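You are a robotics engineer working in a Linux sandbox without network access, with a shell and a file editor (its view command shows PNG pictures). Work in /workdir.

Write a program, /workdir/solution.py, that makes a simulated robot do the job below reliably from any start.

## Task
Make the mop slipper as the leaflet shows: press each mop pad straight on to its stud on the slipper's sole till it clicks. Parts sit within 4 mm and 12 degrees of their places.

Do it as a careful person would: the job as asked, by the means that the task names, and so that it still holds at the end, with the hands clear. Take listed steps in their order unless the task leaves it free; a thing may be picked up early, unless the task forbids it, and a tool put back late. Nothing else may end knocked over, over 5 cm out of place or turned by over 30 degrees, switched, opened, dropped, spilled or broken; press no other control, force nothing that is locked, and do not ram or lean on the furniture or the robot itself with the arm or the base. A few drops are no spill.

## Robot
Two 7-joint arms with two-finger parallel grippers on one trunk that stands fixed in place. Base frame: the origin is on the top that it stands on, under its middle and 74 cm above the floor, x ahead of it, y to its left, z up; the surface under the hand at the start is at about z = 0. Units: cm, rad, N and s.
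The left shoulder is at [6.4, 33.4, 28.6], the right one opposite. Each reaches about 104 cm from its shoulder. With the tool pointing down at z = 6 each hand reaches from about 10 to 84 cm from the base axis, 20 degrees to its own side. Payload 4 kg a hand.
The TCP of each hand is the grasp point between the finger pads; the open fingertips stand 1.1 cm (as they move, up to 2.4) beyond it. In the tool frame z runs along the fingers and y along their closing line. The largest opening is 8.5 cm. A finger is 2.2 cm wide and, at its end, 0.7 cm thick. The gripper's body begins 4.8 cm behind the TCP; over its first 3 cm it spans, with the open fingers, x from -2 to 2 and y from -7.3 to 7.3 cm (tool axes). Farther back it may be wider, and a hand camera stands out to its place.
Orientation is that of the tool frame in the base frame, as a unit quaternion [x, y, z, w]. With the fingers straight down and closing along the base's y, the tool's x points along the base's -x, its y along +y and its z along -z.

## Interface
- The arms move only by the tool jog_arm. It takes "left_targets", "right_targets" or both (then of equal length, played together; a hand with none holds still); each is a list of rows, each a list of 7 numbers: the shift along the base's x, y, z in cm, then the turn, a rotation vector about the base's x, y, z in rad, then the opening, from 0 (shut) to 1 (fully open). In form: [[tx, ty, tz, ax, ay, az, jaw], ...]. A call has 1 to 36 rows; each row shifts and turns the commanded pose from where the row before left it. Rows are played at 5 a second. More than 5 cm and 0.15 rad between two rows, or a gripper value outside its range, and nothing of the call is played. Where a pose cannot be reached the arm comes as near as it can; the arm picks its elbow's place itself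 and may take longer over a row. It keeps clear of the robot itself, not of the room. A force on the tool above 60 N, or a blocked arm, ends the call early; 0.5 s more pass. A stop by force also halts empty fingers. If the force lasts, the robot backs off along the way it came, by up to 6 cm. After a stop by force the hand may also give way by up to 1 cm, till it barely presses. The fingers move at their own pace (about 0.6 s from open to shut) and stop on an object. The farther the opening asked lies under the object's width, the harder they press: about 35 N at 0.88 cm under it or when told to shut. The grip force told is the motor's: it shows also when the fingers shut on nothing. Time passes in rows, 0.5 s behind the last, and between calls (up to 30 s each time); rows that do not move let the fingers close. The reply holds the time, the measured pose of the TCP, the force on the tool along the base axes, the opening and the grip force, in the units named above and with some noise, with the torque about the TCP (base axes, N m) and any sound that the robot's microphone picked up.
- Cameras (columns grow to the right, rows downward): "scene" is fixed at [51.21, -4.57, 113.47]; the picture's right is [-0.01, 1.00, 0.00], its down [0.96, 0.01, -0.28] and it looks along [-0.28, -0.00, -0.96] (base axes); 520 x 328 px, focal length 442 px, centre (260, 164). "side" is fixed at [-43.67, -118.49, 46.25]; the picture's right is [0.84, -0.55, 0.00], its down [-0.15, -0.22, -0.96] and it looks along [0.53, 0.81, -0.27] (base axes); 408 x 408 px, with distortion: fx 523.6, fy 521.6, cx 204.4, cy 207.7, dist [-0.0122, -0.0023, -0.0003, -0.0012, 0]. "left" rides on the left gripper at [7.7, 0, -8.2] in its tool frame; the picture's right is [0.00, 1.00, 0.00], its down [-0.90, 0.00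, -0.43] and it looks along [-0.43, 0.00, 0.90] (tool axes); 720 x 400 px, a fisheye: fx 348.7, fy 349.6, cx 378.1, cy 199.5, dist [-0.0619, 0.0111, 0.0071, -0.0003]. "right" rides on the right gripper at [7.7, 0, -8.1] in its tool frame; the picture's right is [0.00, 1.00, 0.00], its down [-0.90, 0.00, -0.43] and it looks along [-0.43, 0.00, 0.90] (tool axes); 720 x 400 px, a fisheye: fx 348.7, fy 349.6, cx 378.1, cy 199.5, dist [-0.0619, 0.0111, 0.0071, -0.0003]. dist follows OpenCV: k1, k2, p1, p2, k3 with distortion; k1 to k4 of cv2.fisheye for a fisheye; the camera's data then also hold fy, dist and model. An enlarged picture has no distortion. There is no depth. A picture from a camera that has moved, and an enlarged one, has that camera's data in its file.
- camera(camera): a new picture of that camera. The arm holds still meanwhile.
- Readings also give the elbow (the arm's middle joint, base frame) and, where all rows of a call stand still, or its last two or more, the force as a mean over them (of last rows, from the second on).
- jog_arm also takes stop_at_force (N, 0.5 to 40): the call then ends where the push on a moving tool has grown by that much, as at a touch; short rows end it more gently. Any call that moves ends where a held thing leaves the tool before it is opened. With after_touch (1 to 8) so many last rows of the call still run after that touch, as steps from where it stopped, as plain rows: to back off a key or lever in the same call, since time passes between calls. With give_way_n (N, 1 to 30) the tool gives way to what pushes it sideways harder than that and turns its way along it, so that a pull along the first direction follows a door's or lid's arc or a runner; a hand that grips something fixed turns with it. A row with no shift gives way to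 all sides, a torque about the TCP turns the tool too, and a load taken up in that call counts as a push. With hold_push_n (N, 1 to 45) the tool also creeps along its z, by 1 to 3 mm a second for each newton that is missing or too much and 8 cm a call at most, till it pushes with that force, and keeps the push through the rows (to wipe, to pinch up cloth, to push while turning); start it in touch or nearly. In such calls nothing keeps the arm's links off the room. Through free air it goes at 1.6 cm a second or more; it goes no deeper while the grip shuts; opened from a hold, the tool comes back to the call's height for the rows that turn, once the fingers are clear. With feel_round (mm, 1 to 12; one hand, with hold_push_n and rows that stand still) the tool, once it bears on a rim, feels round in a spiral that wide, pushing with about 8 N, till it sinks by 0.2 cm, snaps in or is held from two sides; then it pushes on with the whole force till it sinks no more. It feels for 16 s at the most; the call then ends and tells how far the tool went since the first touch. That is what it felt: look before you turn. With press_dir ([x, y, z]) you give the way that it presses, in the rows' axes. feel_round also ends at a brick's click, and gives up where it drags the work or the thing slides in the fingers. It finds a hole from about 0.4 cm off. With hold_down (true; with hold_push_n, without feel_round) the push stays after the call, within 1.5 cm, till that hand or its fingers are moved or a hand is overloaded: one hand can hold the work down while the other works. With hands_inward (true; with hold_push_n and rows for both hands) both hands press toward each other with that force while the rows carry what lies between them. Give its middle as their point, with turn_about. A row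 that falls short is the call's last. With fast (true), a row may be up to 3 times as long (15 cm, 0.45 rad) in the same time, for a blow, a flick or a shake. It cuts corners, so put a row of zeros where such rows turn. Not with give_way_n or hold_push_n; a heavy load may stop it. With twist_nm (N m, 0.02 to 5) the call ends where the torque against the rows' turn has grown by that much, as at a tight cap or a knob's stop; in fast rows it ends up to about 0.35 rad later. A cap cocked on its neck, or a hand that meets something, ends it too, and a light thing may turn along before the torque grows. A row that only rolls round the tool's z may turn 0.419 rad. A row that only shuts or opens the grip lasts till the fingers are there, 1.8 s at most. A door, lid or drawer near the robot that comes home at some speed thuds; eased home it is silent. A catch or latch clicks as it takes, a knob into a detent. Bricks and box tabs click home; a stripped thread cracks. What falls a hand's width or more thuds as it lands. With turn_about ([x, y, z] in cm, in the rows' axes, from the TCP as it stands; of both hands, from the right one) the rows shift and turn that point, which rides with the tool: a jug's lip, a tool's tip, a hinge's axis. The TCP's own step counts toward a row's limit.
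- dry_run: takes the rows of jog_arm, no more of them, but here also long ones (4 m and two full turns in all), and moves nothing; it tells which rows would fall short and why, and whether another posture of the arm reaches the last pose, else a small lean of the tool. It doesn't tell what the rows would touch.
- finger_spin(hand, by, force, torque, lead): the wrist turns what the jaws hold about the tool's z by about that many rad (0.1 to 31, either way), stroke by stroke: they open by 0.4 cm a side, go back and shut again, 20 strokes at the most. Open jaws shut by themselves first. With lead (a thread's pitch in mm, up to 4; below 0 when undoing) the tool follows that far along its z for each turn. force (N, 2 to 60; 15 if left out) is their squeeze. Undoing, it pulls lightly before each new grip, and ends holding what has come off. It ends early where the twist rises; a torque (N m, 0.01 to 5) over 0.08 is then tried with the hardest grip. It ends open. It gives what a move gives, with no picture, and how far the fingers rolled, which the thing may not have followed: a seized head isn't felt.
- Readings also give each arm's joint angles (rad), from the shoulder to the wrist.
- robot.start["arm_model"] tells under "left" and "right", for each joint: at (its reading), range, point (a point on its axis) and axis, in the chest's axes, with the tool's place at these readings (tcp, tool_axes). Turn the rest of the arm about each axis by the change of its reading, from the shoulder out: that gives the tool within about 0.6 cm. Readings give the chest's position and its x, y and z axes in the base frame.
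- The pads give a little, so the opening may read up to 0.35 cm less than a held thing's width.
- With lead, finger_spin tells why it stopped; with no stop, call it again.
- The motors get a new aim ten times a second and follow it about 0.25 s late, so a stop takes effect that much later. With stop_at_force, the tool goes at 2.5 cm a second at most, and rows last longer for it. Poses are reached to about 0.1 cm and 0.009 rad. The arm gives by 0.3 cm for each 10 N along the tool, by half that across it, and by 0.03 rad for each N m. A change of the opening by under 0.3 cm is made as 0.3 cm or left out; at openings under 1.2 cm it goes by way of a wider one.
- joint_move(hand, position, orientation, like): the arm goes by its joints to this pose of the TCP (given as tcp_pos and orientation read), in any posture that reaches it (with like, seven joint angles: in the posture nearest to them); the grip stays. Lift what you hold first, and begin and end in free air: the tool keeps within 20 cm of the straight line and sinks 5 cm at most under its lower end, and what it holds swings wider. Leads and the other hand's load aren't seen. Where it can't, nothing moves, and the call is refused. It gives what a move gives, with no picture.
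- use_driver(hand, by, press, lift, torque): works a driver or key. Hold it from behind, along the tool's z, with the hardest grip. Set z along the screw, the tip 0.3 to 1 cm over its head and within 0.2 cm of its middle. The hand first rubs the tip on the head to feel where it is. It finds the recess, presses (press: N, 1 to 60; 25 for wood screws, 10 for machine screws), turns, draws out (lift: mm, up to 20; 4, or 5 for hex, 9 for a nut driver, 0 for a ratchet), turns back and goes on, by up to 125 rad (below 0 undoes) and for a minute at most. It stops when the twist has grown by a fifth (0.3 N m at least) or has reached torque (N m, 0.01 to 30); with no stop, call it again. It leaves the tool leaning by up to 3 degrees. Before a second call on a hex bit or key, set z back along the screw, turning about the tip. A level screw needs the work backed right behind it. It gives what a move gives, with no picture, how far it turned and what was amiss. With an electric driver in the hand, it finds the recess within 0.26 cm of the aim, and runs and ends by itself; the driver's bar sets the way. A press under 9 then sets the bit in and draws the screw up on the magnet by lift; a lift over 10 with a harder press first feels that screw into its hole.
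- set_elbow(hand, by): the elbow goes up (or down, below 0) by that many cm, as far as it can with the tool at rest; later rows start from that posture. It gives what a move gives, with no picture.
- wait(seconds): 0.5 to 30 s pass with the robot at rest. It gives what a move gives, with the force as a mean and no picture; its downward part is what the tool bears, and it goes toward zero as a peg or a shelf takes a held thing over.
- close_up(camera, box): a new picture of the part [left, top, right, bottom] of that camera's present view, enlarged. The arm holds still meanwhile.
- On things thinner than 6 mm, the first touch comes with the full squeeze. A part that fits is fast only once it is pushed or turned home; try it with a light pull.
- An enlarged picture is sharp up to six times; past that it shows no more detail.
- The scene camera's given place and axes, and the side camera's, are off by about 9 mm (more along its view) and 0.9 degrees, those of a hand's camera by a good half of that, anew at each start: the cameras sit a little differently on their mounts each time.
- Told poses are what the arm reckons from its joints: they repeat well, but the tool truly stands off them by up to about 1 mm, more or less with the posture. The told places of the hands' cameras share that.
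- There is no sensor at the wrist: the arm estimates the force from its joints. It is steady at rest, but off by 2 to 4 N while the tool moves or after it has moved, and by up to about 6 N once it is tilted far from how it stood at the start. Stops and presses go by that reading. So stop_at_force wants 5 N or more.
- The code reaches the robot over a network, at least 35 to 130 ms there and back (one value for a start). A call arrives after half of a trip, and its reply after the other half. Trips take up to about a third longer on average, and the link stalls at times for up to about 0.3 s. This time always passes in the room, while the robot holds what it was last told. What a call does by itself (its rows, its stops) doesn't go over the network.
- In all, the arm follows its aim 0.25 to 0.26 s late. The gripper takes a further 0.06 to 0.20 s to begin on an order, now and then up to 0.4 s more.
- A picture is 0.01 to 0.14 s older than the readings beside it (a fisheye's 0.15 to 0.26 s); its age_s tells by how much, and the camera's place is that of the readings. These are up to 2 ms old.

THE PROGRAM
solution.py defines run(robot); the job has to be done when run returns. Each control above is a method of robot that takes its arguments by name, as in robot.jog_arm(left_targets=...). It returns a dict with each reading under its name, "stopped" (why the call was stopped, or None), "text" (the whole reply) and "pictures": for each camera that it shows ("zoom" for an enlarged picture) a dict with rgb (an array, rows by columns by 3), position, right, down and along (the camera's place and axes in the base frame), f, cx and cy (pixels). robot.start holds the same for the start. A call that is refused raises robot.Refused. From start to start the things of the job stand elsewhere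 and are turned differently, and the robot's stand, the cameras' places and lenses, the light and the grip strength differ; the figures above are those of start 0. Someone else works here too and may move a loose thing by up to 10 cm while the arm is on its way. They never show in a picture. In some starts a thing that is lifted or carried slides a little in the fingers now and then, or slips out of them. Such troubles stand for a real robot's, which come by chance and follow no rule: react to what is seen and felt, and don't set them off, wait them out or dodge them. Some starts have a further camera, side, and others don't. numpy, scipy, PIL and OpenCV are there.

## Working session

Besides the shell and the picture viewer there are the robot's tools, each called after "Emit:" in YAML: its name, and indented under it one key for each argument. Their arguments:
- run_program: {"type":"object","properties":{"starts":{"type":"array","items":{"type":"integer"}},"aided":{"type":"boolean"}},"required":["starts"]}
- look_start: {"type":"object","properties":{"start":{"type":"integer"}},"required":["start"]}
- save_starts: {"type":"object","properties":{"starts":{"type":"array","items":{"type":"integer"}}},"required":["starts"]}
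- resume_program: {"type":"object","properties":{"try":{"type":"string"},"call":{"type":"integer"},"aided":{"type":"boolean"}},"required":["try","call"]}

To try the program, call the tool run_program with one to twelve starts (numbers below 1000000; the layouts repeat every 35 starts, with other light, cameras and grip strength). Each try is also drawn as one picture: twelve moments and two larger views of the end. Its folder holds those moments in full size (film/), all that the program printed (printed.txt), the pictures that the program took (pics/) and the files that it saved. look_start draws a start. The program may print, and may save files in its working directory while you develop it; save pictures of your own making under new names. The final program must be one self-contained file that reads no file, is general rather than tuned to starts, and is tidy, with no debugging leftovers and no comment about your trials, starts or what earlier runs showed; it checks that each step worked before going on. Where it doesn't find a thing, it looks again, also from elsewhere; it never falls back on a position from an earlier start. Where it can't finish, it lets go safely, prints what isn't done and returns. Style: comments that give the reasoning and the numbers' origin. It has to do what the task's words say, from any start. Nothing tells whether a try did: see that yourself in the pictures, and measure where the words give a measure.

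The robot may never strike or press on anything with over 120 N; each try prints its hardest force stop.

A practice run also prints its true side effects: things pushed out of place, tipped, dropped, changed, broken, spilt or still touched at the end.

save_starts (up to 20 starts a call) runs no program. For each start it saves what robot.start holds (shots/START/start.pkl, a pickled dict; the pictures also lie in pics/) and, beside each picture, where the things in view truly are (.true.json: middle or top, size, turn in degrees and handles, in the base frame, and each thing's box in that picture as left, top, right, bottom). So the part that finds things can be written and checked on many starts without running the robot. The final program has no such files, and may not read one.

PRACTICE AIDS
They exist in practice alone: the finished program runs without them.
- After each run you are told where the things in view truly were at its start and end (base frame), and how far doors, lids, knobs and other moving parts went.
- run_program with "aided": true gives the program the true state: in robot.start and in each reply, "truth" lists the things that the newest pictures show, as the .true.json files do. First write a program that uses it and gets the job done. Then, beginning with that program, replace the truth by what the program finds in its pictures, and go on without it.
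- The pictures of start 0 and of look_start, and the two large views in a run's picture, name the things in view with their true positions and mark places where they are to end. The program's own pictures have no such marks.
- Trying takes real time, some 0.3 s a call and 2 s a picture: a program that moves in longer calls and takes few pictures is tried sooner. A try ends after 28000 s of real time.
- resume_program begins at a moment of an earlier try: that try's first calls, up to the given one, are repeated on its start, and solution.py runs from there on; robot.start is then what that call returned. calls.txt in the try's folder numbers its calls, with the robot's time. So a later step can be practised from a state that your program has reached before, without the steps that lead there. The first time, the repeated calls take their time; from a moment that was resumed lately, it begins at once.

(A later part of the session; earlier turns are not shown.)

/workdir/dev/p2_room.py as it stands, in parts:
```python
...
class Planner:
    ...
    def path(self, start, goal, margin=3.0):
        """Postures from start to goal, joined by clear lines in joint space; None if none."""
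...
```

Emit:
run_program:
  starts: [716,719,720,721,722,723,724,725,727,728,733,705]
  aided: false

```text
start 716: the program ran to its end; ended at 490 s after 319 calls; force stops 0; side effects: none; picture: runs/029_start716/film.png
truly, at the start (base frame, cm): teal heel mop pad middle [26.5, 35.0, 1.3], turned 66.0 degrees; red long mop pad middle [51.5, 51.9, 1.3], turned 172.0 degrees; teal square mop pad middle [33.2, -36.2, 1.3], turned 141.0 degrees; red square mop pad middle [35.5, 43.4, 1.3], turned 88.0 degrees; red square mop pad middle [54.3, -32.3, 1.3], turned -151.0 degrees; teal square mop pad middle [43.3, 9.7, 1.3], turned 101.0 degrees; teal square mop pad middle [18.3, -2.6, 1.3], turned 82.0 degrees; red square mop pad middle [48.1, -15.2, 1.3], turned -90.0 degrees; red toe mop pad middle [15.6, 10.5, 1.3], turned -137.0 degrees; studded slipper middle [31.7, 7.0, 4.9], turned -94.0 degrees; leaflet middle [62.5, 13.1, 13.3], turned -92.0 degrees
truly, at the end (base frame, cm): teal heel mop pad middle [32.3, 18.3, 9.5], turned -94.0 degrees; red long mop pad middle [32.0, 13.6, 9.5], turned 86.0 degrees; teal square mop pad middle [33.4, 0.0, 9.5], turned 176.0 degrees; red square mop pad middle [29.5, 9.3, 9.5], turned -4.0 degrees; red square mop pad middle [28.9, 0.3, 9.5], turned -95.0 degrees; teal square mop pad middle [34.0, 9.0, 9.5], turned 86.0 degrees; teal square mop pad middle [29.2, 4.8, 9.5], turned 86.0 degrees; red square mop pad middle [33.7, 4.5, 9.5], turned -94.0 degrees; red toe mop pad middle [31.3, -4.6, 9.5], turned -94.0 degrees

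start 719: the program ran to its end; ended at 708 s after 414 calls; force stops 0; side effects: none; picture: runs/029_start719/film.png
truly, at the start (base frame, cm): teal heel mop pad middle [45.3, 28.5, 1.3], turned 114.0 degrees; red long mop pad middle [16.7, 41.3, 1.3], turned -159.0 degrees; teal square mop pad middle [42.9, -21.7, 1.3], turned -3.0 degrees; red square mop pad middle [23.8, 51.7, 1.3], turned 90.0 degrees; red square mop pad middle [23.4, -24.5, 1.3], turned 10.0 degrees; teal square mop pad middle [38.8, 53.5, 1.3], turned 139.0 degrees; teal square mop pad middle [44.8, 11.8, 1.3], turned 72.0 degrees; red square mop pad middle [39.8, -15.0, 1.3], turned 44.0 degrees; red toe mop pad middle [8.5, -16.7, 1.3], turned -96.0 degrees; studded slipper middle [32.9, 7.8, 4.9], turned -87.0 degrees; leaflet middle [63.4, 9.7, 13.3], turned -87.0 degrees; grey denim patch middle [50.5, -56.1, 1.9], turned -106.0 degrees; dark denim patch middle [39.6, -56.5, 1.9], turned -65.0 degrees; grey denim patch middle [28.7, -56.6, 1.9], turned -98.0 degrees
truly, at the end (base frame, cm): teal heel mop pad middle [32.1, 19.0, 9.5], turned -86.0 degrees; red long mop pad middle [32.4, 14.3, 9.5], turned 94.0 degrees; teal square mop pad middle [35.4, 1.0, 9.5], turned 3.0 degrees; red square mop pad middle [35.2, 5.5, 9.5], turned 4.0 degrees; red square mop pad middle [30.9, 0.7, 9.5], turned 3.0 degrees; teal square mop pad middle [30.7, 5.2, 9.5], turned 93.0 degrees; teal square mop pad middle [34.9, 10.0, 9.5], turned 94.0 degrees; red square mop pad middle [30.4, 9.7, 9.5], turned 93.0 degrees; red toe mop pad middle [34.0, -3.8, 9.5], turned -87.0 degrees

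start 720: the program ran to its end; ended at 498 s after 309 calls; force stops 0; side effects: none; picture: runs/029_start720/film.png
truly, at the start (base frame, cm): teal heel mop pad middle [25.1, 20.8, 1.3], turned -15.0 degrees; red long mop pad middle [35.2, 10.5, 1.3], turned -80.0 degrees; teal square mop pad middle [38.8, -66.1, 1.3], turned 161.0 degrees; red square mop pad middle [17.3, -4.1, 1.3], turned 65.0 degrees; red square mop pad middle [36.6, -50.3, 1.3], turned -26.0 degrees; teal square mop pad middle [11.3, 3.4, 1.3], turned 148.0 degrees; teal square mop pad middle [10.7, -61.8, 1.3], turned 29.0 degrees; red square mop pad middle [15.9, -47.3, 1.3], turned -116.0 degrees; red toe mop pad middle [42.1, -41.8, 1.3], turned -85.0 degrees; leaflet middle [58.7, -11.9, 13.3], turned -81.0 degrees; studded slipper middle [31.1, -20.0, 4.9], turned -88.0 degrees
truly, at the end (base frame, cm): teal heel mop pad middle [30.5, -8.8, 9.5], turned -86.0 degrees; red long mop pad middle [30.7, -13.5, 9.5], turned -87.0 degrees; teal square mop pad middle [28.8, -22.6, 9.5], turned -88.0 degrees; red square mop pad middle [28.6, -18.1, 9.5], turned 2.0 degrees; red square mop pad middle [33.3, -22.4, 9.5], turned 2.0 degrees; teal square mop pad middle [33.1, -17.9, 9.5], turned 92.0 degrees; teal square mop pad middle [33.5, -26.9, 9.5], turned -179.0 degrees; red square mop pad middle [29.0, -27.1, 9.5], turned 2.0 degrees; red toe mop pad middle [31.9, -31.6, 9.5], turned -90.0 degrees

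start 721: the program ran to its end; ended at 643 s after 386 calls; force stops 0; side effects: none; picture: runs/029_start721/film.png
truly, at the start (base frame, cm): teal heel mop pad middle [21.5, -14.1, 1.3], turned -137.0 degrees; red long mop pad middle [11.5, -18.8, 1.3], turned 5.0 degrees; teal square mop pad middle [71.6, 2.9, 1.3], turned 89.0 degrees; red square mop pad middle [20.9, 9.9, 1.3], turned 99.0 degrees; red square mop pad middle [69.1, 10.2, 1.3], turned -104.0 degrees; teal square mop pad middle [34.8, 13.0, 1.3], turned -132.0 degrees; teal square mop pad middle [56.5, -21.0, 1.3], turned 178.0 degrees; red square mop pad middle [68.3, -8.1, 1.3], turned 162.0 degrees; red toe mop pad middle [85.8, 17.6, 1.3], turned 56.0 degrees; leaflet middle [44.2, 30.0, 13.3], turned 4.0 degrees; studded slipper middle [43.9, 0.2, 4.9], turned 0.0 degrees
truly, at the end (base frame, cm): teal heel mop pad middle [32.6, 0.0, 9.5], turned 0.0 degrees; red long mop pad middle [37.3, 0.0, 9.5], turned -180.0 degrees; teal square mop pad middle [50.8, 2.3, 9.5], turned 180.0 degrees; red square mop pad middle [41.8, -2.2, 9.5], turned 90.0 degrees; red square mop pad middle [46.3, 2.3, 9.5], turned -180.0 degrees; teal square mop pad middle [41.8, 2.3, 9.5], turned 180.0 degrees; teal square mop pad middle [46.3, -2.2, 9.5], turned -180.0 degrees; red square mop pad middle [50.8, -2.2, 9.5], turned 179.0 degrees; red toe mop pad middle [55.5, 0.6, 9.5], turned 0.0 degrees

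start 722: the program ran to its end; ended at 567 s after 324 calls; force stops 0; side effects: none; picture: runs/029_start722/film.png
truly, at the start (base frame, cm): teal heel mop pad middle [35.9, 44.8, 1.3], turned 125.0 degrees; red long mop pad middle [14.7, 42.1, 1.3], turned -53.0 degrees; teal square mop pad middle [29.6, -12.2, 1.3], turned -36.0 degrees; red square mop pad middle [23.3, 47.7, 1.3], turned 45.0 degrees; red square mop pad middle [38.5, -22.5, 1.3], turned -133.0 degrees; teal square mop pad middle [21.3, 60.2, 1.3], turned -119.0 degrees; teal square mop pad middle [42.3, -30.6, 1.3], turned 116.0 degrees; red square mop pad middle [39.2, 0.3, 1.3], turned -49.0 degrees; red toe mop pad middle [49.9, -14.8, 1.3], turned 25.0 degrees; studded slipper middle [30.1, 20.0, 4.9], turned -85.0 degrees; leaflet middle [57.1, 33.6, 13.3], turned -79.0 degrees; dark denim patch middle [39.0, -44.0, 1.9], turned -63.0 degrees; grey denim patch middle [50.0, -43.2, 1.9], turned -104.0 degrees; grey denim patch middle [28.2, -44.5, 1.9], turned -96.0 degrees
truly, at the end (base frame, cm): teal heel mop pad middle [28.9, 31.2, 9.5], turned -85.0 degrees; red long mop pad middle [29.3, 26.5, 9.5], turned -84.0 degrees; teal square mop pad middle [27.9, 17.4, 9.5], turned 5.0 degrees; red square mop pad middle [28.3, 12.9, 9.5], turned 5.0 degrees; red square mop pad middle [32.4, 17.8, 9.5], turned -85.0 degrees; teal square mop pad middle [32.0, 22.3, 9.5], turned 95.0 degrees; teal square mop pad middle [32.8, 13.3, 9.5], turned -175.0 degrees; red square mop pad middle [27.5, 21.8, 9.5], turned 5.0 degrees; red toe mop pad middle [31.5, 8.5, 9.5], turned -84.0 degrees

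start 723: the program ran to its end; ended at 555 s after 341 calls; force stops 0; side effects: none; picture: runs/029_start723/film.png
truly, at the start (base frame, cm): teal heel mop pad middle [38.7, 41.2, 1.3], turned -52.0 degrees; red long mop pad middle [20.9, 55.0, 1.3], turned -157.0 degrees; teal square mop pad middle [22.0, -19.4, 1.3], turned 21.0 degrees; red square mop pad middle [28.5, 33.6, 1.3], turned 60.0 degrees; red square mop pad middle [24.5, -26.9, 1.3], turned 50.0 degrees; teal square mop pad middle [29.7, 51.9, 1.3], turned -6.0 degrees; teal square mop pad middle [21.1, -37.7, 1.3], turned -6.0 degrees; red square mop pad middle [38.7, -28.9, 1.3], turned -166.0 degrees; red toe mop pad middle [39.8, -15.4, 1.3], turned 77.0 degrees; studded slipper middle [34.6, 12.2, 4.9], turned -95.0 degrees; leaflet middle [62.0, 20.8, 13.3], turned -109.0 degrees; grey denim patch middle [43.2, -53.5, 1.9], turned -114.0 degrees; dark denim patch middle [32.3, -52.4, 1.9], turned -73.0 degrees
truly, at the end (base frame, cm): teal heel mop pad middle [35.3, 23.5, 9.5], turned -95.0 degrees; red long mop pad middle [35.0, 18.8, 9.5], turned 86.0 degrees; teal square mop pad middle [32.0, 10.0, 9.5], turned 85.0 degrees; red square mop pad middle [31.6, 5.5, 9.5], turned 85.0 degrees; red square mop pad middle [32.3, 14.5, 9.5], turned 85.0 degrees; teal square mop pad middle [36.8, 14.1, 9.5], turned -95.0 degrees; teal square mop pad middle [36.1, 5.2, 9.5], turned -5.0 degrees; red square mop pad middle [36.5, 9.7, 9.5], turned 176.0 degrees; red toe mop pad middle [34.0, 0.6, 9.5], turned -96.0 degrees

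start 724: the program ran to its end; ended at 575 s after 349 calls; force stops 0; side effects: none; picture: runs/029_start724/film.png
truly, at the start (base frame, cm): teal heel mop pad middle [42.7, 14.6, 1.3], turned 70.0 degrees; red long mop pad middle [15.8, 45.8, 1.3], turned 63.0 degrees; teal square mop pad middle [40.8, -2.1, 1.3], turned 44.0 degrees; red square mop pad middle [44.1, 6.7, 1.3], turned -7.0 degrees; red square mop pad middle [17.7, -12.8, 1.3], turned -84.0 degrees; teal square mop pad middle [35.4, 29.7, 1.3], turned -96.0 degrees; teal square mop pad middle [42.5, -12.1, 1.3], turned -138.0 degrees; red square mop pad middle [39.3, -23.4, 1.3], turned -175.0 degrees; red toe mop pad middle [29.0, -24.3, 1.3], turned 153.0 degrees; leaflet middle [58.7, -3.2, 13.3], turned -94.0 degrees; studded slipper middle [29.5, 0.3, 4.9], turned -92.0 degrees
truly, at the end (base frame, cm): teal heel mop pad middle [29.8, 11.5, 9.5], turned -92.0 degrees; red long mop pad middle [29.6, 6.8, 9.5], turned -92.0 degrees; teal square mop pad middle [31.3, -6.8, 9.5], turned -3.0 degrees; red square mop pad middle [27.2, 2.4, 9.5], turned -3.0 degrees; red square mop pad middle [31.5, -2.3, 9.5], turned -3.0 degrees; teal square mop pad middle [31.7, 2.2, 9.5], turned -93.0 degrees; teal square mop pad middle [27.0, -2.1, 9.5], turned 177.0 degrees; red square mop pad middle [26.9, -6.6, 9.5], turned 178.0 degrees; red toe mop pad middle [29.4, -11.4, 9.5], turned -94.0 degrees

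start 725: the program ran to its end; ended at 504 s after 306 calls; force stops 0; side effects: none; picture: runs/029_start725/film.png
truly, at the start (base frame, cm): teal heel mop pad middle [40.5, 33.8, 1.3], turned -146.0 degrees; red long mop pad middle [16.1, 56.3, 1.3], turned 76.0 degrees; teal square mop pad middle [43.4, 2.8, 1.3], turned -26.0 degrees; red square mop pad middle [33.4, 61.1, 1.3], turned 39.0 degrees; red square mop pad middle [27.3, -24.5, 1.3], turned -63.0 degrees; teal square mop pad middle [47.2, 47.0, 1.3], turned -121.0 degrees; teal square mop pad middle [41.9, -8.4, 1.3], turned 148.0 degrees; red square mop pad middle [13.3, -14.2, 1.3], turned -86.0 degrees; red toe mop pad middle [30.9, -34.7, 1.3], turned -102.0 degrees; studded slipper middle [31.8, 12.3, 4.9], turned -93.0 degrees; leaflet middle [59.5, 4.3, 13.3], turned -90.0 degrees
truly, at the end (base frame, cm): teal heel mop pad middle [32.2, 23.6, 9.5], turned -92.0 degrees; red long mop pad middle [32.0, 18.9, 9.5], turned -92.0 degrees; teal square mop pad middle [34.0, 14.3, 9.5], turned -3.0 degrees; red square mop pad middle [29.5, 14.5, 9.5], turned -3.0 degrees; red square mop pad middle [29.1, 5.5, 9.5], turned -3.0 degrees; teal square mop pad middle [33.6, 5.3, 9.5], turned 178.0 degrees; teal square mop pad middle [29.3, 10.0, 9.5], turned 177.0 degrees; red square mop pad middle [33.8, 9.8, 9.5], turned -3.0 degrees; red toe mop pad middle [31.6, 0.7, 9.5], turned -92.0 degrees

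start 727: the program ran to its end; ended at 552 s after 341 calls; force stops 0; side effects: none; picture: runs/029_start727/film.png
truly, at the start (base frame, cm): teal heel mop pad middle [37.1, 42.1, 1.3], turned -121.0 degrees; red long mop pad middle [29.3, 32.2, 1.3], turned -36.0 degrees; teal square mop pad middle [32.0, -21.6, 1.3], turned -135.0 degrees; red square mop pad middle [50.3, 46.8, 1.3], turned -66.0 degrees; red square mop pad middle [18.6, -30.5, 1.3], turned -31.0 degrees; teal square mop pad middle [29.7, 53.4, 1.3], turned -174.0 degrees; teal square mop pad middle [12.8, 6.4, 1.3], turned 23.0 degrees; red square mop pad middle [34.0, -33.2, 1.3], turned 18.0 degrees; red toe mop pad middle [42.5, -23.5, 1.3], turned -80.0 degrees; leaflet middle [57.5, 6.8, 13.3], turned -99.0 degrees; studded slipper middle [30.9, 7.7, 4.9], turned -92.0 degrees
truly, at the end (base frame, cm): teal heel mop pad middle [31.1, 18.9, 9.5], turned -91.0 degrees; red long mop pad middle [31.0, 14.2, 9.5], turned -92.0 degrees; teal square mop pad middle [33.1, 9.7, 9.5], turned -92.0 degrees; red square mop pad middle [33.0, 5.2, 9.5], turned 178.0 degrees; red square mop pad middle [28.3, 0.8, 9.5], turned -2.0 degrees; teal square mop pad middle [28.5, 5.3, 9.5], turned 88.0 degrees; teal square mop pad middle [32.8, 0.7, 9.5], turned -2.0 degrees; red square mop pad middle [28.6, 9.8, 9.5], turned 88.0 degrees; red toe mop pad middle [30.9, -4.0, 9.5], turned -93.0 degrees

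start 728: the program ran to its end; ended at 548 s after 327 calls; force stops 0; side effects: none; picture: runs/029_start728/film.png
truly, at the start (base frame, cm): teal heel mop pad middle [18.8, 18.1, 1.3], turned -166.0 degrees; red long mop pad middle [13.2, 57.3, 1.3], turned -153.0 degrees; teal square mop pad middle [29.8, -28.5, 1.3], turned 17.0 degrees; red square mop pad middle [42.8, 14.5, 1.3], turned -149.0 degrees; red square mop pad middle [39.7, -15.4, 1.3], turned -9.0 degrees; teal square mop pad middle [33.8, 40.7, 1.3], turned -13.0 degrees; teal square mop pad middle [27.3, -7.4, 1.3], turned 95.0 degrees; red square mop pad middle [12.9, 7.1, 1.3], turned 25.0 degrees; red toe mop pad middle [14.5, -9.2, 1.3], turned 74.0 degrees; studded slipper middle [31.8, 17.6, 4.9], turned -85.0 degrees; grey denim patch middle [51.4, -45.8, 1.9], turned -105.0 degrees; leaflet middle [56.4, 31.3, 13.3], turned -82.0 degrees; dark denim patch middle [40.4, -46.5, 1.9], turned -63.0 degrees; grey denim patch middle [29.6, -46.9, 1.9], turned -97.0 degrees
truly, at the end (base frame, cm): teal heel mop pad middle [30.7, 28.8, 9.5], turned -84.0 degrees; red long mop pad middle [31.1, 24.1, 9.5], turned 95.0 degrees; teal square mop pad middle [34.6, 10.9, 9.5], turned 5.0 degrees; red square mop pad middle [29.3, 19.4, 9.5], turned -175.0 degrees; red square mop pad middle [34.2, 15.4, 9.5], turned 5.0 degrees; teal square mop pad middle [33.8, 19.8, 9.5], turned -85.0 degrees; teal square mop pad middle [29.7, 15.0, 9.5], turned 95.0 degrees; red square mop pad middle [30.1, 10.5, 9.5], turned 94.0 degrees; red toe mop pad middle [33.2, 6.1, 9.5], turned -86.0 degrees

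start 733: the program ran to its end; ended at 738 s after 472 calls; force stops 0; side effects: none; picture: runs/029_start733/film.png
truly, at the start (base frame, cm): teal heel mop pad middle [32.1, 11.3, 1.3], turned -47.0 degrees; red long mop pad middle [22.2, 10.3, 1.3], turned -152.0 degrees; teal square mop pad middle [62.0, 12.8, 1.3], turned 119.0 degrees; red square mop pad middle [56.9, -15.1, 1.3], turned -80.0 degrees; red square mop pad middle [70.3, 7.3, 1.3], turned -143.0 degrees; teal square mop pad middle [23.1, -20.0, 1.3], turned 112.0 degrees; teal square mop pad middle [41.6, 9.3, 1.3], turned 151.0 degrees; red square mop pad middle [65.3, -20.0, 1.3], turned -125.0 degrees; red toe mop pad middle [70.6, -5.2, 1.3], turned 95.0 degrees; leaflet middle [45.0, 28.2, 13.3], turned 2.0 degrees; studded slipper middle [46.0, -3.0, 4.9], turned 1.0 degrees
truly, at the end (base frame, cm): teal heel mop pad middle [34.8, -3.4, 9.5], turned 2.0 degrees; red long mop pad middle [39.4, -3.3, 9.5], turned -178.0 degrees; teal square mop pad middle [43.9, -1.0, 9.5], turned 91.0 degrees; red square mop pad middle [48.4, -0.9, 9.5], turned -89.0 degrees; red square mop pad middle [44.0, -5.5, 9.5], turned -179.0 degrees; teal square mop pad middle [48.5, -5.4, 9.5], turned -179.0 degrees; teal square mop pad middle [52.9, -0.8, 9.5], turned 86.0 degrees; red square mop pad middle [53.0, -5.3, 9.5], turned -89.0 degrees; red toe mop pad middle [57.6, -2.4, 9.5], turned 0.0 degrees

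start 705: the program ran to its end; ended at 596 s after 351 calls; force stops 0; side effects: none; picture: runs/029_start705/film.png
truly, at the start (base frame, cm): teal heel mop pad middle [18.2, 42.9, 1.3], turned 153.0 degrees; red long mop pad middle [46.2, 52.4, 1.3], turned 43.0 degrees; teal square mop pad middle [38.7, -28.9, 1.3], turned 135.0 degrees; red square mop pad middle [37.0, 28.3, 1.3], turned 169.0 degrees; red square mop pad middle [16.1, 1.5, 1.3], turned 163.0 degrees; teal square mop pad middle [43.0, 40.1, 1.3], turned 156.0 degrees; teal square mop pad middle [23.3, -17.3, 1.3], turned -78.0 degrees; red square mop pad middle [39.4, -17.4, 1.3], turned -103.0 degrees; red toe mop pad middle [17.2, -32.2, 1.3], turned 153.0 degrees; studded slipper middle [28.5, 8.4, 4.9], turned -93.0 degrees; leaflet middle [57.3, 13.9, 13.3], turned -91.0 degrees
truly, at the end (base frame, cm): teal heel mop pad middle [29.0, 19.6, 9.5], turned -93.0 degrees; red long mop pad middle [28.7, 14.9, 9.5], turned -93.0 degrees; teal square mop pad middle [30.2, 1.3, 9.5], turned 177.0 degrees; red square mop pad middle [25.7, 1.6, 9.5], turned 87.0 degrees; red square mop pad middle [26.2, 10.6, 9.5], turned 177.0 degrees; teal square mop pad middle [30.7, 10.3, 9.5], turned 86.0 degrees; teal square mop pad middle [26.0, 6.1, 9.5], turned -93.0 degrees; red square mop pad middle [30.5, 5.8, 9.5], turned -93.0 degrees; red toe mop pad middle [28.2, -3.2, 9.5], turned -94.0 degrees
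```

```bash
cd /workdir; ls runs/029_start716 runs/029_start716/film; for d in runs/029_*; do echo "$d: printed=[$(cat $d/printed.txt | head -3)]"; done; head -12 runs/029_start716/calls.txt; grep -il "heard\|thud" runs/029_*/calls.txt | head; cat dev/rel.py
```

```text
runs/029_start716:
calls.txt
film
film.png
pics
printed.txt
solution.py

runs/029_start716/film:
00_0s.png
01_19s.png
02_45s.png
03_74s.png
04_101s.png
05_129s.png
06_163s.png
07_202s.png
08_251s.png
09_332s.png
10_411s.png
11_490s.png
runs/029_start705: printed=[]
runs/029_start716: printed=[]
runs/029_start719: printed=[]
runs/029_start720: printed=[]
runs/029_start721: printed=[]
runs/029_start722: printed=[]
runs/029_start723: printed=[]
runs/029_start724: printed=[]
runs/029_start725: printed=[]
runs/029_start727: printed=[]
runs/029_start728: printed=[]
runs/029_start733: printed=[]
1 1.4 s jog_arm
2 2.5 s jog_arm
3 5.5 s joint_move
4 7.6 s joint_move
5 11.1 s joint_move
6 11.2 s camera
7 15.4 s joint_move
8 18.6 s joint_move
9 19.5 s jog_arm
10 19.6 s close_up
11 20.6 s jog_arm
12 20.6 s camera
import re,glob,sys,collections,numpy as np
R=collections.defaultdict(list)
for f in sorted(sum([glob.glob(f'/workdir/runs/{a}_*/log.txt') for a in sys.argv[1:]],[])):
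    L=open(f).read().split('\n'); n=None
    for i,l in enumerate(L):
        m=re.search(r'> mount  \w+ (\d)',l)
        if m: n=int(m[1])
        if '< press True' in l and 'w 0.0' not in L[i-1]:
            g=lambda l:(lambda m:(np.array(eval(m[1])),np.array(eval(m[2])),float(m[3])))(re.search(r'(\[[^\]]*\]) F (\[[^\]]*\]) w ([\d.]+)',l))
            j=i+1
            while ' jog ' not in L[j]: j+=1
            a,b=g(L[i-1]),g(L[j]); R[n].append((round(b[0][2]-a[0][2],2),round(np.hypot(*(b[0]-a[0])[:2]),2),round(b[2]-a[2],2),a[0][2],'POP' if 'pop' in L[j] else ''))
for n in sorted(R):
    A=np.array([r[:4] for r in R[n]]); print(n,len(A),'z',A[:,3].mean().round(2),A[:,3].std().round(2),'dw',A[:,2].min(),A[:,2].max(),[tuple(float(x) if not isinstance(x,str) else x for x in r) for r in R[n] if r[0]>0.035 or r[4]])
```

View /workdir/runs/029_start733/film.png

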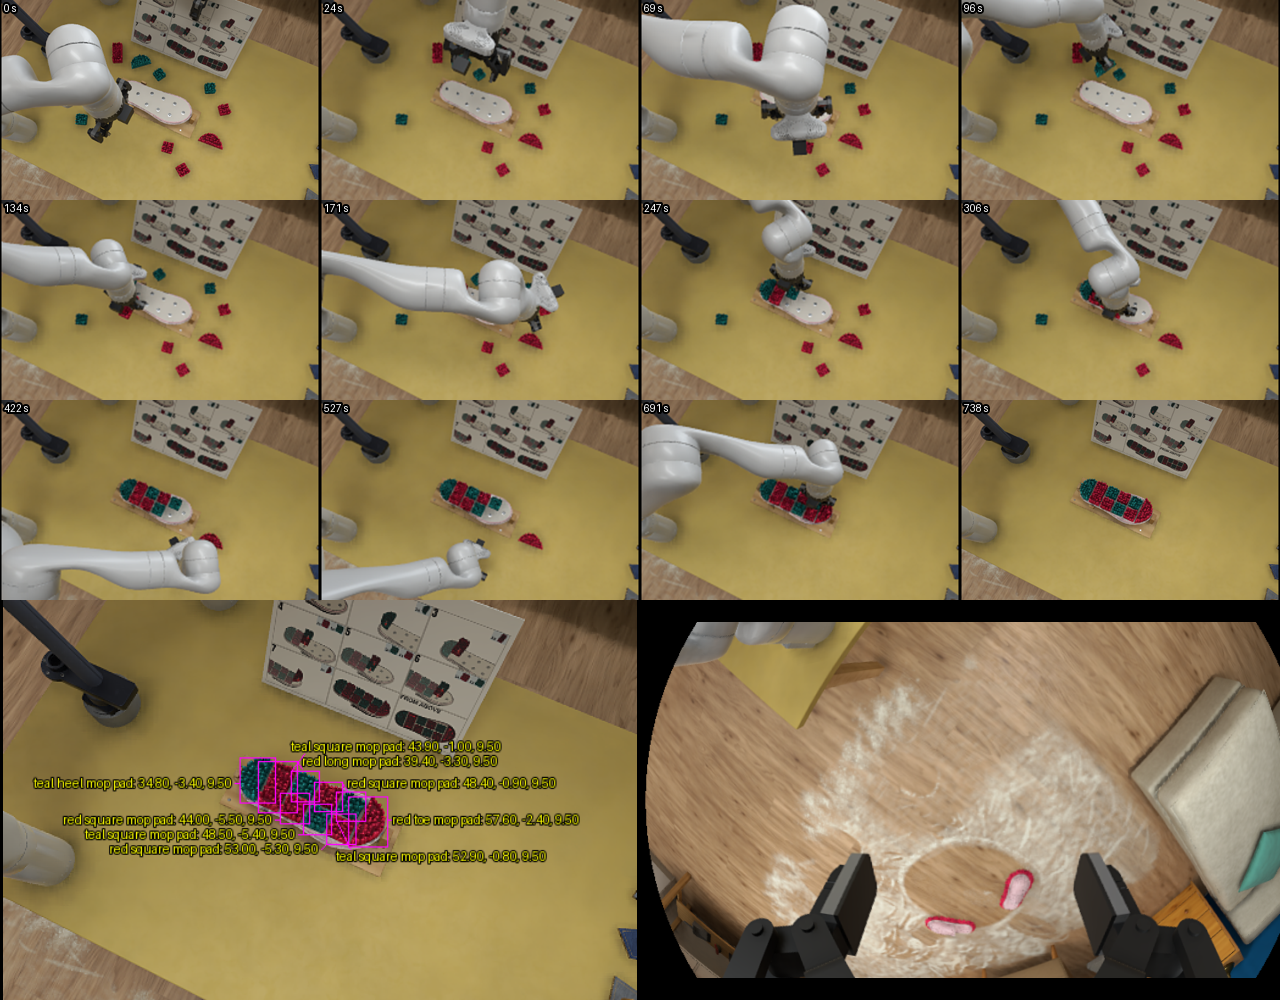

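View /workdir/runs/029_start719/film.png

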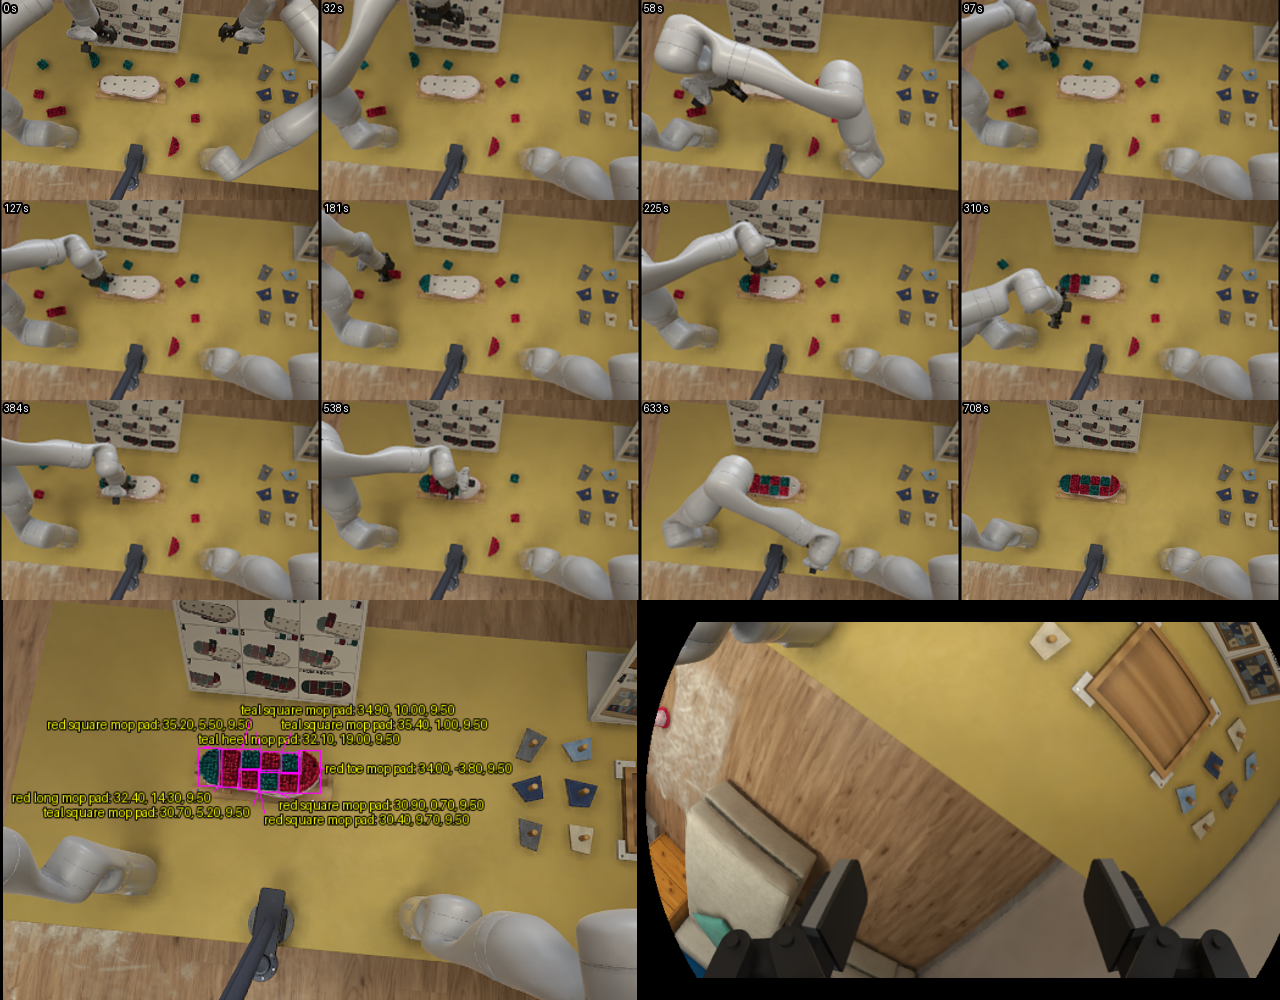

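```bash
cd /workdir/dev; cat > chk029.py <<'E'
import numpy as np
# slipper (x,y,yaw) ; heel,long,t,r,r,t,t,r,toe
D={716:((31.7,7.0,-94),[(32.3,18.3,-94),(32.0,13.6,86),(33.4,0,176),(29.5,9.3,-4),(28.9,.3,-95),(34,9,86),(29.2,4.8,86),(33.7,4.5,-94),(31.3,-4.6,-94)]),
719:((32.9,7.8,-87),[(32.1,19,-86),(32.4,14.3,94),(35.4,1,3),(35.2,5.5,4),(30.9,.7,3),(30.7,5.2,93),(34.9,10,94),(30.4,9.7,93),(34,-3.8,-87)]),
720:((31.1,-20,-88),[(30.5,-8.8,-86),(30.7,-13.5,-87),(28.8,-22.6,-88),(28.6,-18.1,2),(33.3,-22.4,2),(33.1,-17.9,92),(33.5,-26.9,-179),(29,-27.1,2),(31.9,-31.6,-90)]),
721:((43.9,.2,0),[(32.6,0,0),(37.3,0,-180),(50.8,2.3,180),(41.8,-2.2,90),(46.3,2.3,-180),(41.8,2.3,180),(46.3,-2.2,-180),(50.8,-2.2,179),(55.5,.6,0)]),
722:((30.1,20,-85),[(28.9,31.2,-85),(29.3,26.5,-84),(27.9,17.4,5),(28.3,12.9,5),(32.4,17.8,-85),(32,22.3,95),(32.8,13.3,-175),(27.5,21.8,5),(31.5,8.5,-84)]),
723:((34.6,12.2,-95),[(35.3,23.5,-95),(35,18.8,86),(32,10,85),(31.6,5.5,85),(32.3,14.5,85),(36.8,14.1,-95),(36.1,5.2,-5),(36.5,9.7,176),(34,.6,-96)]),
724:((29.5,.3,-92),[(29.8,11.5,-92),(29.6,6.8,-92),(31.3,-6.8,-3),(27.2,2.4,-3),(31.5,-2.3,-3),(31.7,2.2,-93),(27,-2.1,177),(26.9,-6.6,178),(29.4,-11.4,-94)]),
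725:((31.8,12.3,-93),[(32.2,23.6,-92),(32,18.9,-92),(34,14.3,-3),(29.5,14.5,-3),(29.1,5.5,-3),(33.6,5.3,178),(29.3,10,177),(33.8,9.8,-3),(31.6,.7,-92)]),
727:((30.9,7.7,-92),[(31.1,18.9,-91),(31,14.2,-92),(33.1,9.7,-92),(33,5.2,178),(28.3,.8,-2),(28.5,5.3,88),(32.8,.7,-2),(28.6,9.8,88),(30.9,-4,-93)]),
728:((31.8,17.6,-85),[(30.7,28.8,-84),(31.1,24.1,95),(34.6,10.9,5),(29.3,19.4,-175),(34.2,15.4,5),(33.8,19.8,-85),(29.7,15,95),(30.1,10.5,94),(33.2,6.1,-86)]),
733:((46,-3,1),[(34.8,-3.4,2),(39.4,-3.3,-178),(43.9,-1,91),(48.4,-.9,-89),(44,-5.5,-179),(48.5,-5.4,-179),(52.9,-.8,86),(53,-5.3,-89),(57.6,-2.4,0)]),
705:((28.5,8.4,-93),[(29,19.6,-93),(28.7,14.9,-93),(30.2,1.3,177),(25.7,1.6,87),(26.2,10.6,177),(30.7,10.3,86),(26,6.1,-93),(30.5,5.8,-93),(28.2,-3.2,-94)])}
T=[(-2.25,2.25),(2.25,-2.25),(6.75,2.25)];R=[(-2.25,-2.25),(2.25,2.25),(6.75,-2.25)]
P=[[(-11.4,0)],[(-6.75,0)],T,R,R,T,T,R,[(11.415,.5)]];per=[360,180]+[90]*6+[360]
for s,(sl,pads) in D.items():
    a=np.radians(sl[2]);M=np.array([[np.cos(a),-np.sin(a)],[np.sin(a),np.cos(a)]])
    L=(np.array(pads)[:,:2]-sl[:2])@M
    E=np.array([min((l-np.array(p) for p in ps),key=np.linalg.norm) for l,ps in zip(L,P)])
    y=[(p[2]-sl[2]+q/2)%q-q/2 for p,q in zip(pads,per)]
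    print(s,'mean off',E.mean(0).round(2),'max raw',np.linalg.norm(E,axis=1).max().round(2),'max yaw',max(map(abs,y)))
E
python3 chk029.py; cd ..; ls runs/029_start733/pics | grep png | tr '\n' ' '; for d in runs/029_*; do echo; echo $d; awk '{c=$4; printf "%s", (c=="jog_arm"?".":c=="joint_move"?"J":c=="close_up"?"Z":c=="camera"?"C":"?")}' $d/calls.txt; done; grep -hv " s [a-z_]*$" runs/029_*/calls.txt | head
```

```text
716 mean off [ 0.12 -0.11] max raw 0.22 max yaw 1.0
719 mean off [ 0.2  -0.12] max raw 0.28 max yaw 1.0
720 mean off [ 0.23 -0.15] max raw 0.32 max yaw 2.0
721 mean off [ 0.15 -0.16] max raw 0.25 max yaw 1.0
722 mean off [ 0.16 -0.17] max raw 0.31 max yaw 1.0
723 mean off [ 0.14 -0.18] max raw 0.3 max yaw 1.0
724 mean off [ 0.25 -0.14] max raw 0.35 max yaw 2.0
725 mean off [ 0.15 -0.13] max raw 0.24 max yaw 1.0
727 mean off [ 0.22 -0.11] max raw 0.29 max yaw 1.0
728 mean off [ 0.18 -0.08] max raw 0.25 max yaw 1.0
733 mean off [ 0.19 -0.18] max raw 0.3 max yaw 5.0
705 mean off [ 0.21 -0.15] max raw 0.31 max yaw 1.0
000_left.png 000_right.png 000_scene.png 000_side.png 007_scene.png 012_zoom.png 014_left.png 018_zoom.png 020_left.png 024_zoom.png 026_left.png 030_zoom.png 038_zoom.png 040_right.png 044_zoom.png 046_right.png 050_zoom.png 052_right.png 056_zoom.png 061_zoom.png 067_zoom.png 074_zoom.png 093_zoom.png 099_zoom.png 106_zoom.png 124_zoom.png 130_zoom.png 143_zoom.png 148_zoom.png 152_zoom.png 157_zoom.png 161_zoom.png 167_zoom.png 173_zoom.png 192_zoom.png 198_zoom.png 204_zoom.png 223_zoom.png 228_zoom.png 234_zoom.png 252_zoom.png 257_zoom.png 263_zoom.png 282_zoom.png 287_zoom.png 294_zoom.png 317_zoom.png 323_zoom.png 329_zoom.png 333_zoom.png 338_zoom.png 342_zoom.png 358_zoom.png 362_zoom.png 367_zoom.png 372_zoom.png 376_zoom.png 382_zoom.png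 387_zoom.png 405_zoom.png 410_zoom.png 416_zoom.png 420_zoom.png 425_zoom.png 429_zoom.png 434_zoom.png 440_zoom.png 506_zoom.png 510_zoom.png 514_zoom.png 519_zoom.png 
runs/029_start705
..JJJCJJ.Z.CJ.Z.CJ.Z.CJ.ZJJJJ.Z.CJ.Z.CJ.Z.CJ.Z.J.Z.....JJ....J.Z.J.Z....Z.JJ..Z..............JJJJJ.Z....Z.JJ..Z............J.Z....Z.J..Z............J.Z....Z.JJ..Z............J.Z....Z.J..Z............J.Z....Z.JJ..Z............J.Z....Z.J..Z.............JJ.Z....Z.JJ..Z.............J.Z.....JJJJJ..ZJ..ZJ..Z.JJJJJ.Z....Z.J..Z............J..ZJ..ZJ..ZJ..ZJJ
runs/029_start716
..JJJCJJ.Z.CJ.Z.CJ.Z.CJ.ZJJJJ.Z.CJ.Z.CJ.Z.CJ.Z.J.Z....Z.JJJJJJ..Z...............JJJJJJ.Z....Z.J..Z............J.Z....Z.J..Z............J.Z....Z.JJ..Z............J.Z....Z.J..Z............J.Z....Z.JJJ..Z............JJJJ.Z....Z.J..Z.............J.Z....Z.J..Z.............J.Z....Z.JJ..Z............JJJJJ..ZJ..ZJ..ZJ..ZJJ
runs/029_start719
..JJJCJJ.Z.CJ.Z.CJ.Z.CJ.ZJJJJ.Z.CJ.Z.CJ.Z.CJ.Z.JJJJ.Z....Z.JJ..Z...........J.Z.....J....J.Z.J.Z....Z.JJ..Z............J.Z....Z.JJ..Z............J.Z....Z.J..ZJ...J..ZJ..ZJ..ZJ..Z.J.Z....Z.JJ..ZJ..ZJ..ZJ..Z.J.Z....Z.JJ..Z............J.Z....Z.JJJJ..ZJ..ZJ..ZJJ..Z.JJJJJJ.Z....Z.J..Z.............J.Z....Z.JJ..Z............J.Z....Z.J..Z.............J.Z....Z.J..Z.............J.Z....Z.J..Z.............J..ZJ..ZJ..ZJ..ZJJ
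runs/029_start720
..JJJCJJ.Z.CJ.Z.CJ.Z.CJ.ZJJJJ.Z.CJ.Z.CJ.Z.CJ.Z.J.Z....Z.J..Z............J.Z....Z.JJ..Z............J.Z....Z.JJ..Z............JJ.Z....Z.JJ..Z............J.Z....Z.JJ..Z............J.Z....Z.JJ..Z............J.Z....Z.JJ..Z............J.Z.....J....J.Z....Z.JJ..Z...........J.Z....Z.J..Z...........J..ZJ..ZJ..ZJ..ZJJ
runs/029_start721
..JJJCJJ.Z.CJ.Z.CJ.Z.CJ.ZJJJJJ.Z.CJ.Z.CJ.Z.CJ.Z.JJJJJ.Z....Z.JJ..Z.............J.Z....Z.JJ..Z.............J.Z....Z.J..Z..............JJ.Z....Z.JJ..Z..............J.Z....Z.J..Z..............JJJJJJJ.Z....Z.J..Z..............J.Z.....J..ZJ..ZJJ..ZJ..Z.J.Z.....JJ....J.Z....Z.JJ..Z...............J.Z....Z.JJ..Z..............JJJJJ.Z.....JJ....J.Z....Z.JJ..Z..............J..ZJ..ZJ..ZJJ..ZJJJJ
runs/029_start722
..JJJCJJ.Z.CJ.Z.CJ.Z.CJ.ZJJJJ.Z.CJ.Z.CJ.Z.CJ.Z.JJJJJ.Z....Z.J..Z...........J.Z.....J....J.Z....Z.JJ..Z...........J.Z....Z.J..Z...........J.Z....Z.J..Z...........J.Z....Z.J..Z............J.Z....Z.J..Z............JJJJ.Z....Z.J..Z..............JJJJ.Z.....J....J.Z....Z.J..Z............J.Z....Z.J..Z............J..ZJ..ZJ..ZJ..ZJ
runs/029_start723
..JJJCJJ.Z.CJ.Z.CJ.Z.CJ.ZJJJJ.Z.CJ.Z.CJ.Z.CJ.Z.JJJJJ.Z....Z.J..Z............J.Z....Z.JJ..Z............J.Z....Z.JJ..Z............J.Z....Z.J..Z............J.Z....Z.J..Z.............J.Z....Z.JJ..Z............J.Z.....JJJ....J.Z....Z.J..Z............JJJJJJJJ.Z....Z.JJ..Z.............J.Z....Z.JJJJJJJJ..Z............JJJJJJJ..ZJ..ZJ..ZJ..ZJJ
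runs/029_start724
..JJJCJJ.Z.CJ.Z.CJ.Z.CJ.ZJJJJ.Z.CJ.Z.CJ.Z.CJ.Z.J.Z....Z.J..Z..............JJJJJ.Z.....J..ZJ..ZJ..Z.JJJ.Z.....J....J.Z....Z.JJ..Z............J.Z....Z.JJ..Z.............J.Z....Z.JJ..Z............J.Z....Z.JJ..Z.............J.Z....Z.JJ..Z.............JJ.Z....Z.J..Z.............J.Z....Z.J..Z.............J.Z....Z.JJ..Z.............JJJJJ..ZJ..ZJ..ZJ..ZJJ
runs/029_start725
..JJJJCJJ.Z.CJ.Z.CJ.Z.CJ.ZJJJJ.Z.CJ.Z.CJ.Z.CJ.Z.JJJJ.Z....Z.J..Z.............J.Z....Z.JJ..Z............J.Z....Z.J..Z............J.Z....Z.JJ..Z............J.Z....Z.J..Z............J.Z....Z.J..Z............J.Z....Z.JJ..Z............J.Z....Z.J..Z............JJJJJ.Z....Z.J..Z............JJJJJ..ZJ..ZJ..ZJ..ZJJ
runs/029_start727
..JJJJCJJ.Z.CJ.Z.CJ.Z.CJ.ZJJJJ.Z.CJ.Z.CJ.Z.CJ.Z.JJJJ.Z....Z.J..Z............JJJJJ.Z....Z.JJ..Z..............J.Z....Z.J..Z..............J.Z....Z.J..Z..............JJJJJ.Z....Z.J..Z............J.Z....Z.JJ..ZJ..ZJ..ZJ..Z.J.Z....Z.JJ..Z............J.Z....Z.JJ..Z.............J.Z....Z.J..Z.............J.Z....Z.J..Z.............J..ZJ..ZJ..ZJ..ZJJ
runs/029_start728
..JJJCJJ.Z.CJ.Z.CJ.Z.CJ.ZJJJJJ.Z.CJ.Z.CJ.Z.CJ.Z.J.Z....Z.J..Z................JJJJJJ.Z....Z.J..Z...........J.Z.....J..ZJ..ZJ..ZJ..Z.J.Z....Z.JJ..Z............J.Z....Z.JJ..Z...........J.Z....Z.J..Z............J.Z....Z.JJ..Z............J.Z....Z.J..Z............J.Z....Z.JJ..Z............J.Z....Z.J..Z............J..ZJ..ZJ..ZJ..ZJJ
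runs/029_start733
..JJJCJJ.Z.CJ.Z.CJ.Z.CJ.ZJJJJ.Z.CJ.Z.CJ.Z.CJ.Z.J.Z....Z.JJ..Z............J.Z....Z.JJ..Z.............J.Z....Z.JJJJJJJ..ZJ..ZJ..ZJ..Z.J.Z....Z.JJ..Z..............J.Z....Z.JJ..Z..............J.Z....Z.J..Z..............J.Z....Z.J..Z..............JJ.Z....Z.JJ..Z...............JJJJJ.Z....Z.JJ..ZJ..ZJ..ZJ..Z.J.....J...J..ZJ..ZJ..ZJJ..Z.J.Z....Z.J..Z..............J.Z....Z.JJ..ZJ..ZJ..Z.J.Z....Z.JJ..Z................J...............J...............J..........J..ZJ..ZJ..ZJ..ZJJ
```

```bash
cd /workdir/dev; cat > sheet029.py <<'E'
import sys,glob,os
from PIL import Image,ImageDraw
def sheet(start,lo,hi,name,n=8,s=200):
    F=[f for f in sorted(glob.glob(f'/workdir/runs/029_start{start}/pics/*zoom.png'))][8:][lo:hi]
    im=Image.new('RGB',(n*s,((len(F)+n-1)//n)*s))
    for k,f in enumerate(F):
        p=Image.open(f).convert('RGB').resize((s,s));ImageDraw.Draw(p).text((3,3),f'{start} '+os.path.basename(f)[:3],fill='white');im.paste(p,(k%n*s,k//n*s))
    return im
def stack(ims,name):
    o=Image.new('RGB',(ims[0].width,sum(i.height for i in ims)));y=0
    for i in ims:o.paste(i,(0,y));y+=i.height
    o.save(name)
stack([sheet(733,6,14,0),sheet(733,28,60,0)],'/tmp/s733.png')
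stack([sheet(719,11,35,0),sheet(727,15,23,0)],'/tmp/s719.png')
stack([sheet(721,18,26,0),sheet(724,3,11,0),sheet(728,6,14,0)],'/tmp/s721.png')
E
python3 sheet029.py
```

```text
(no output)
```

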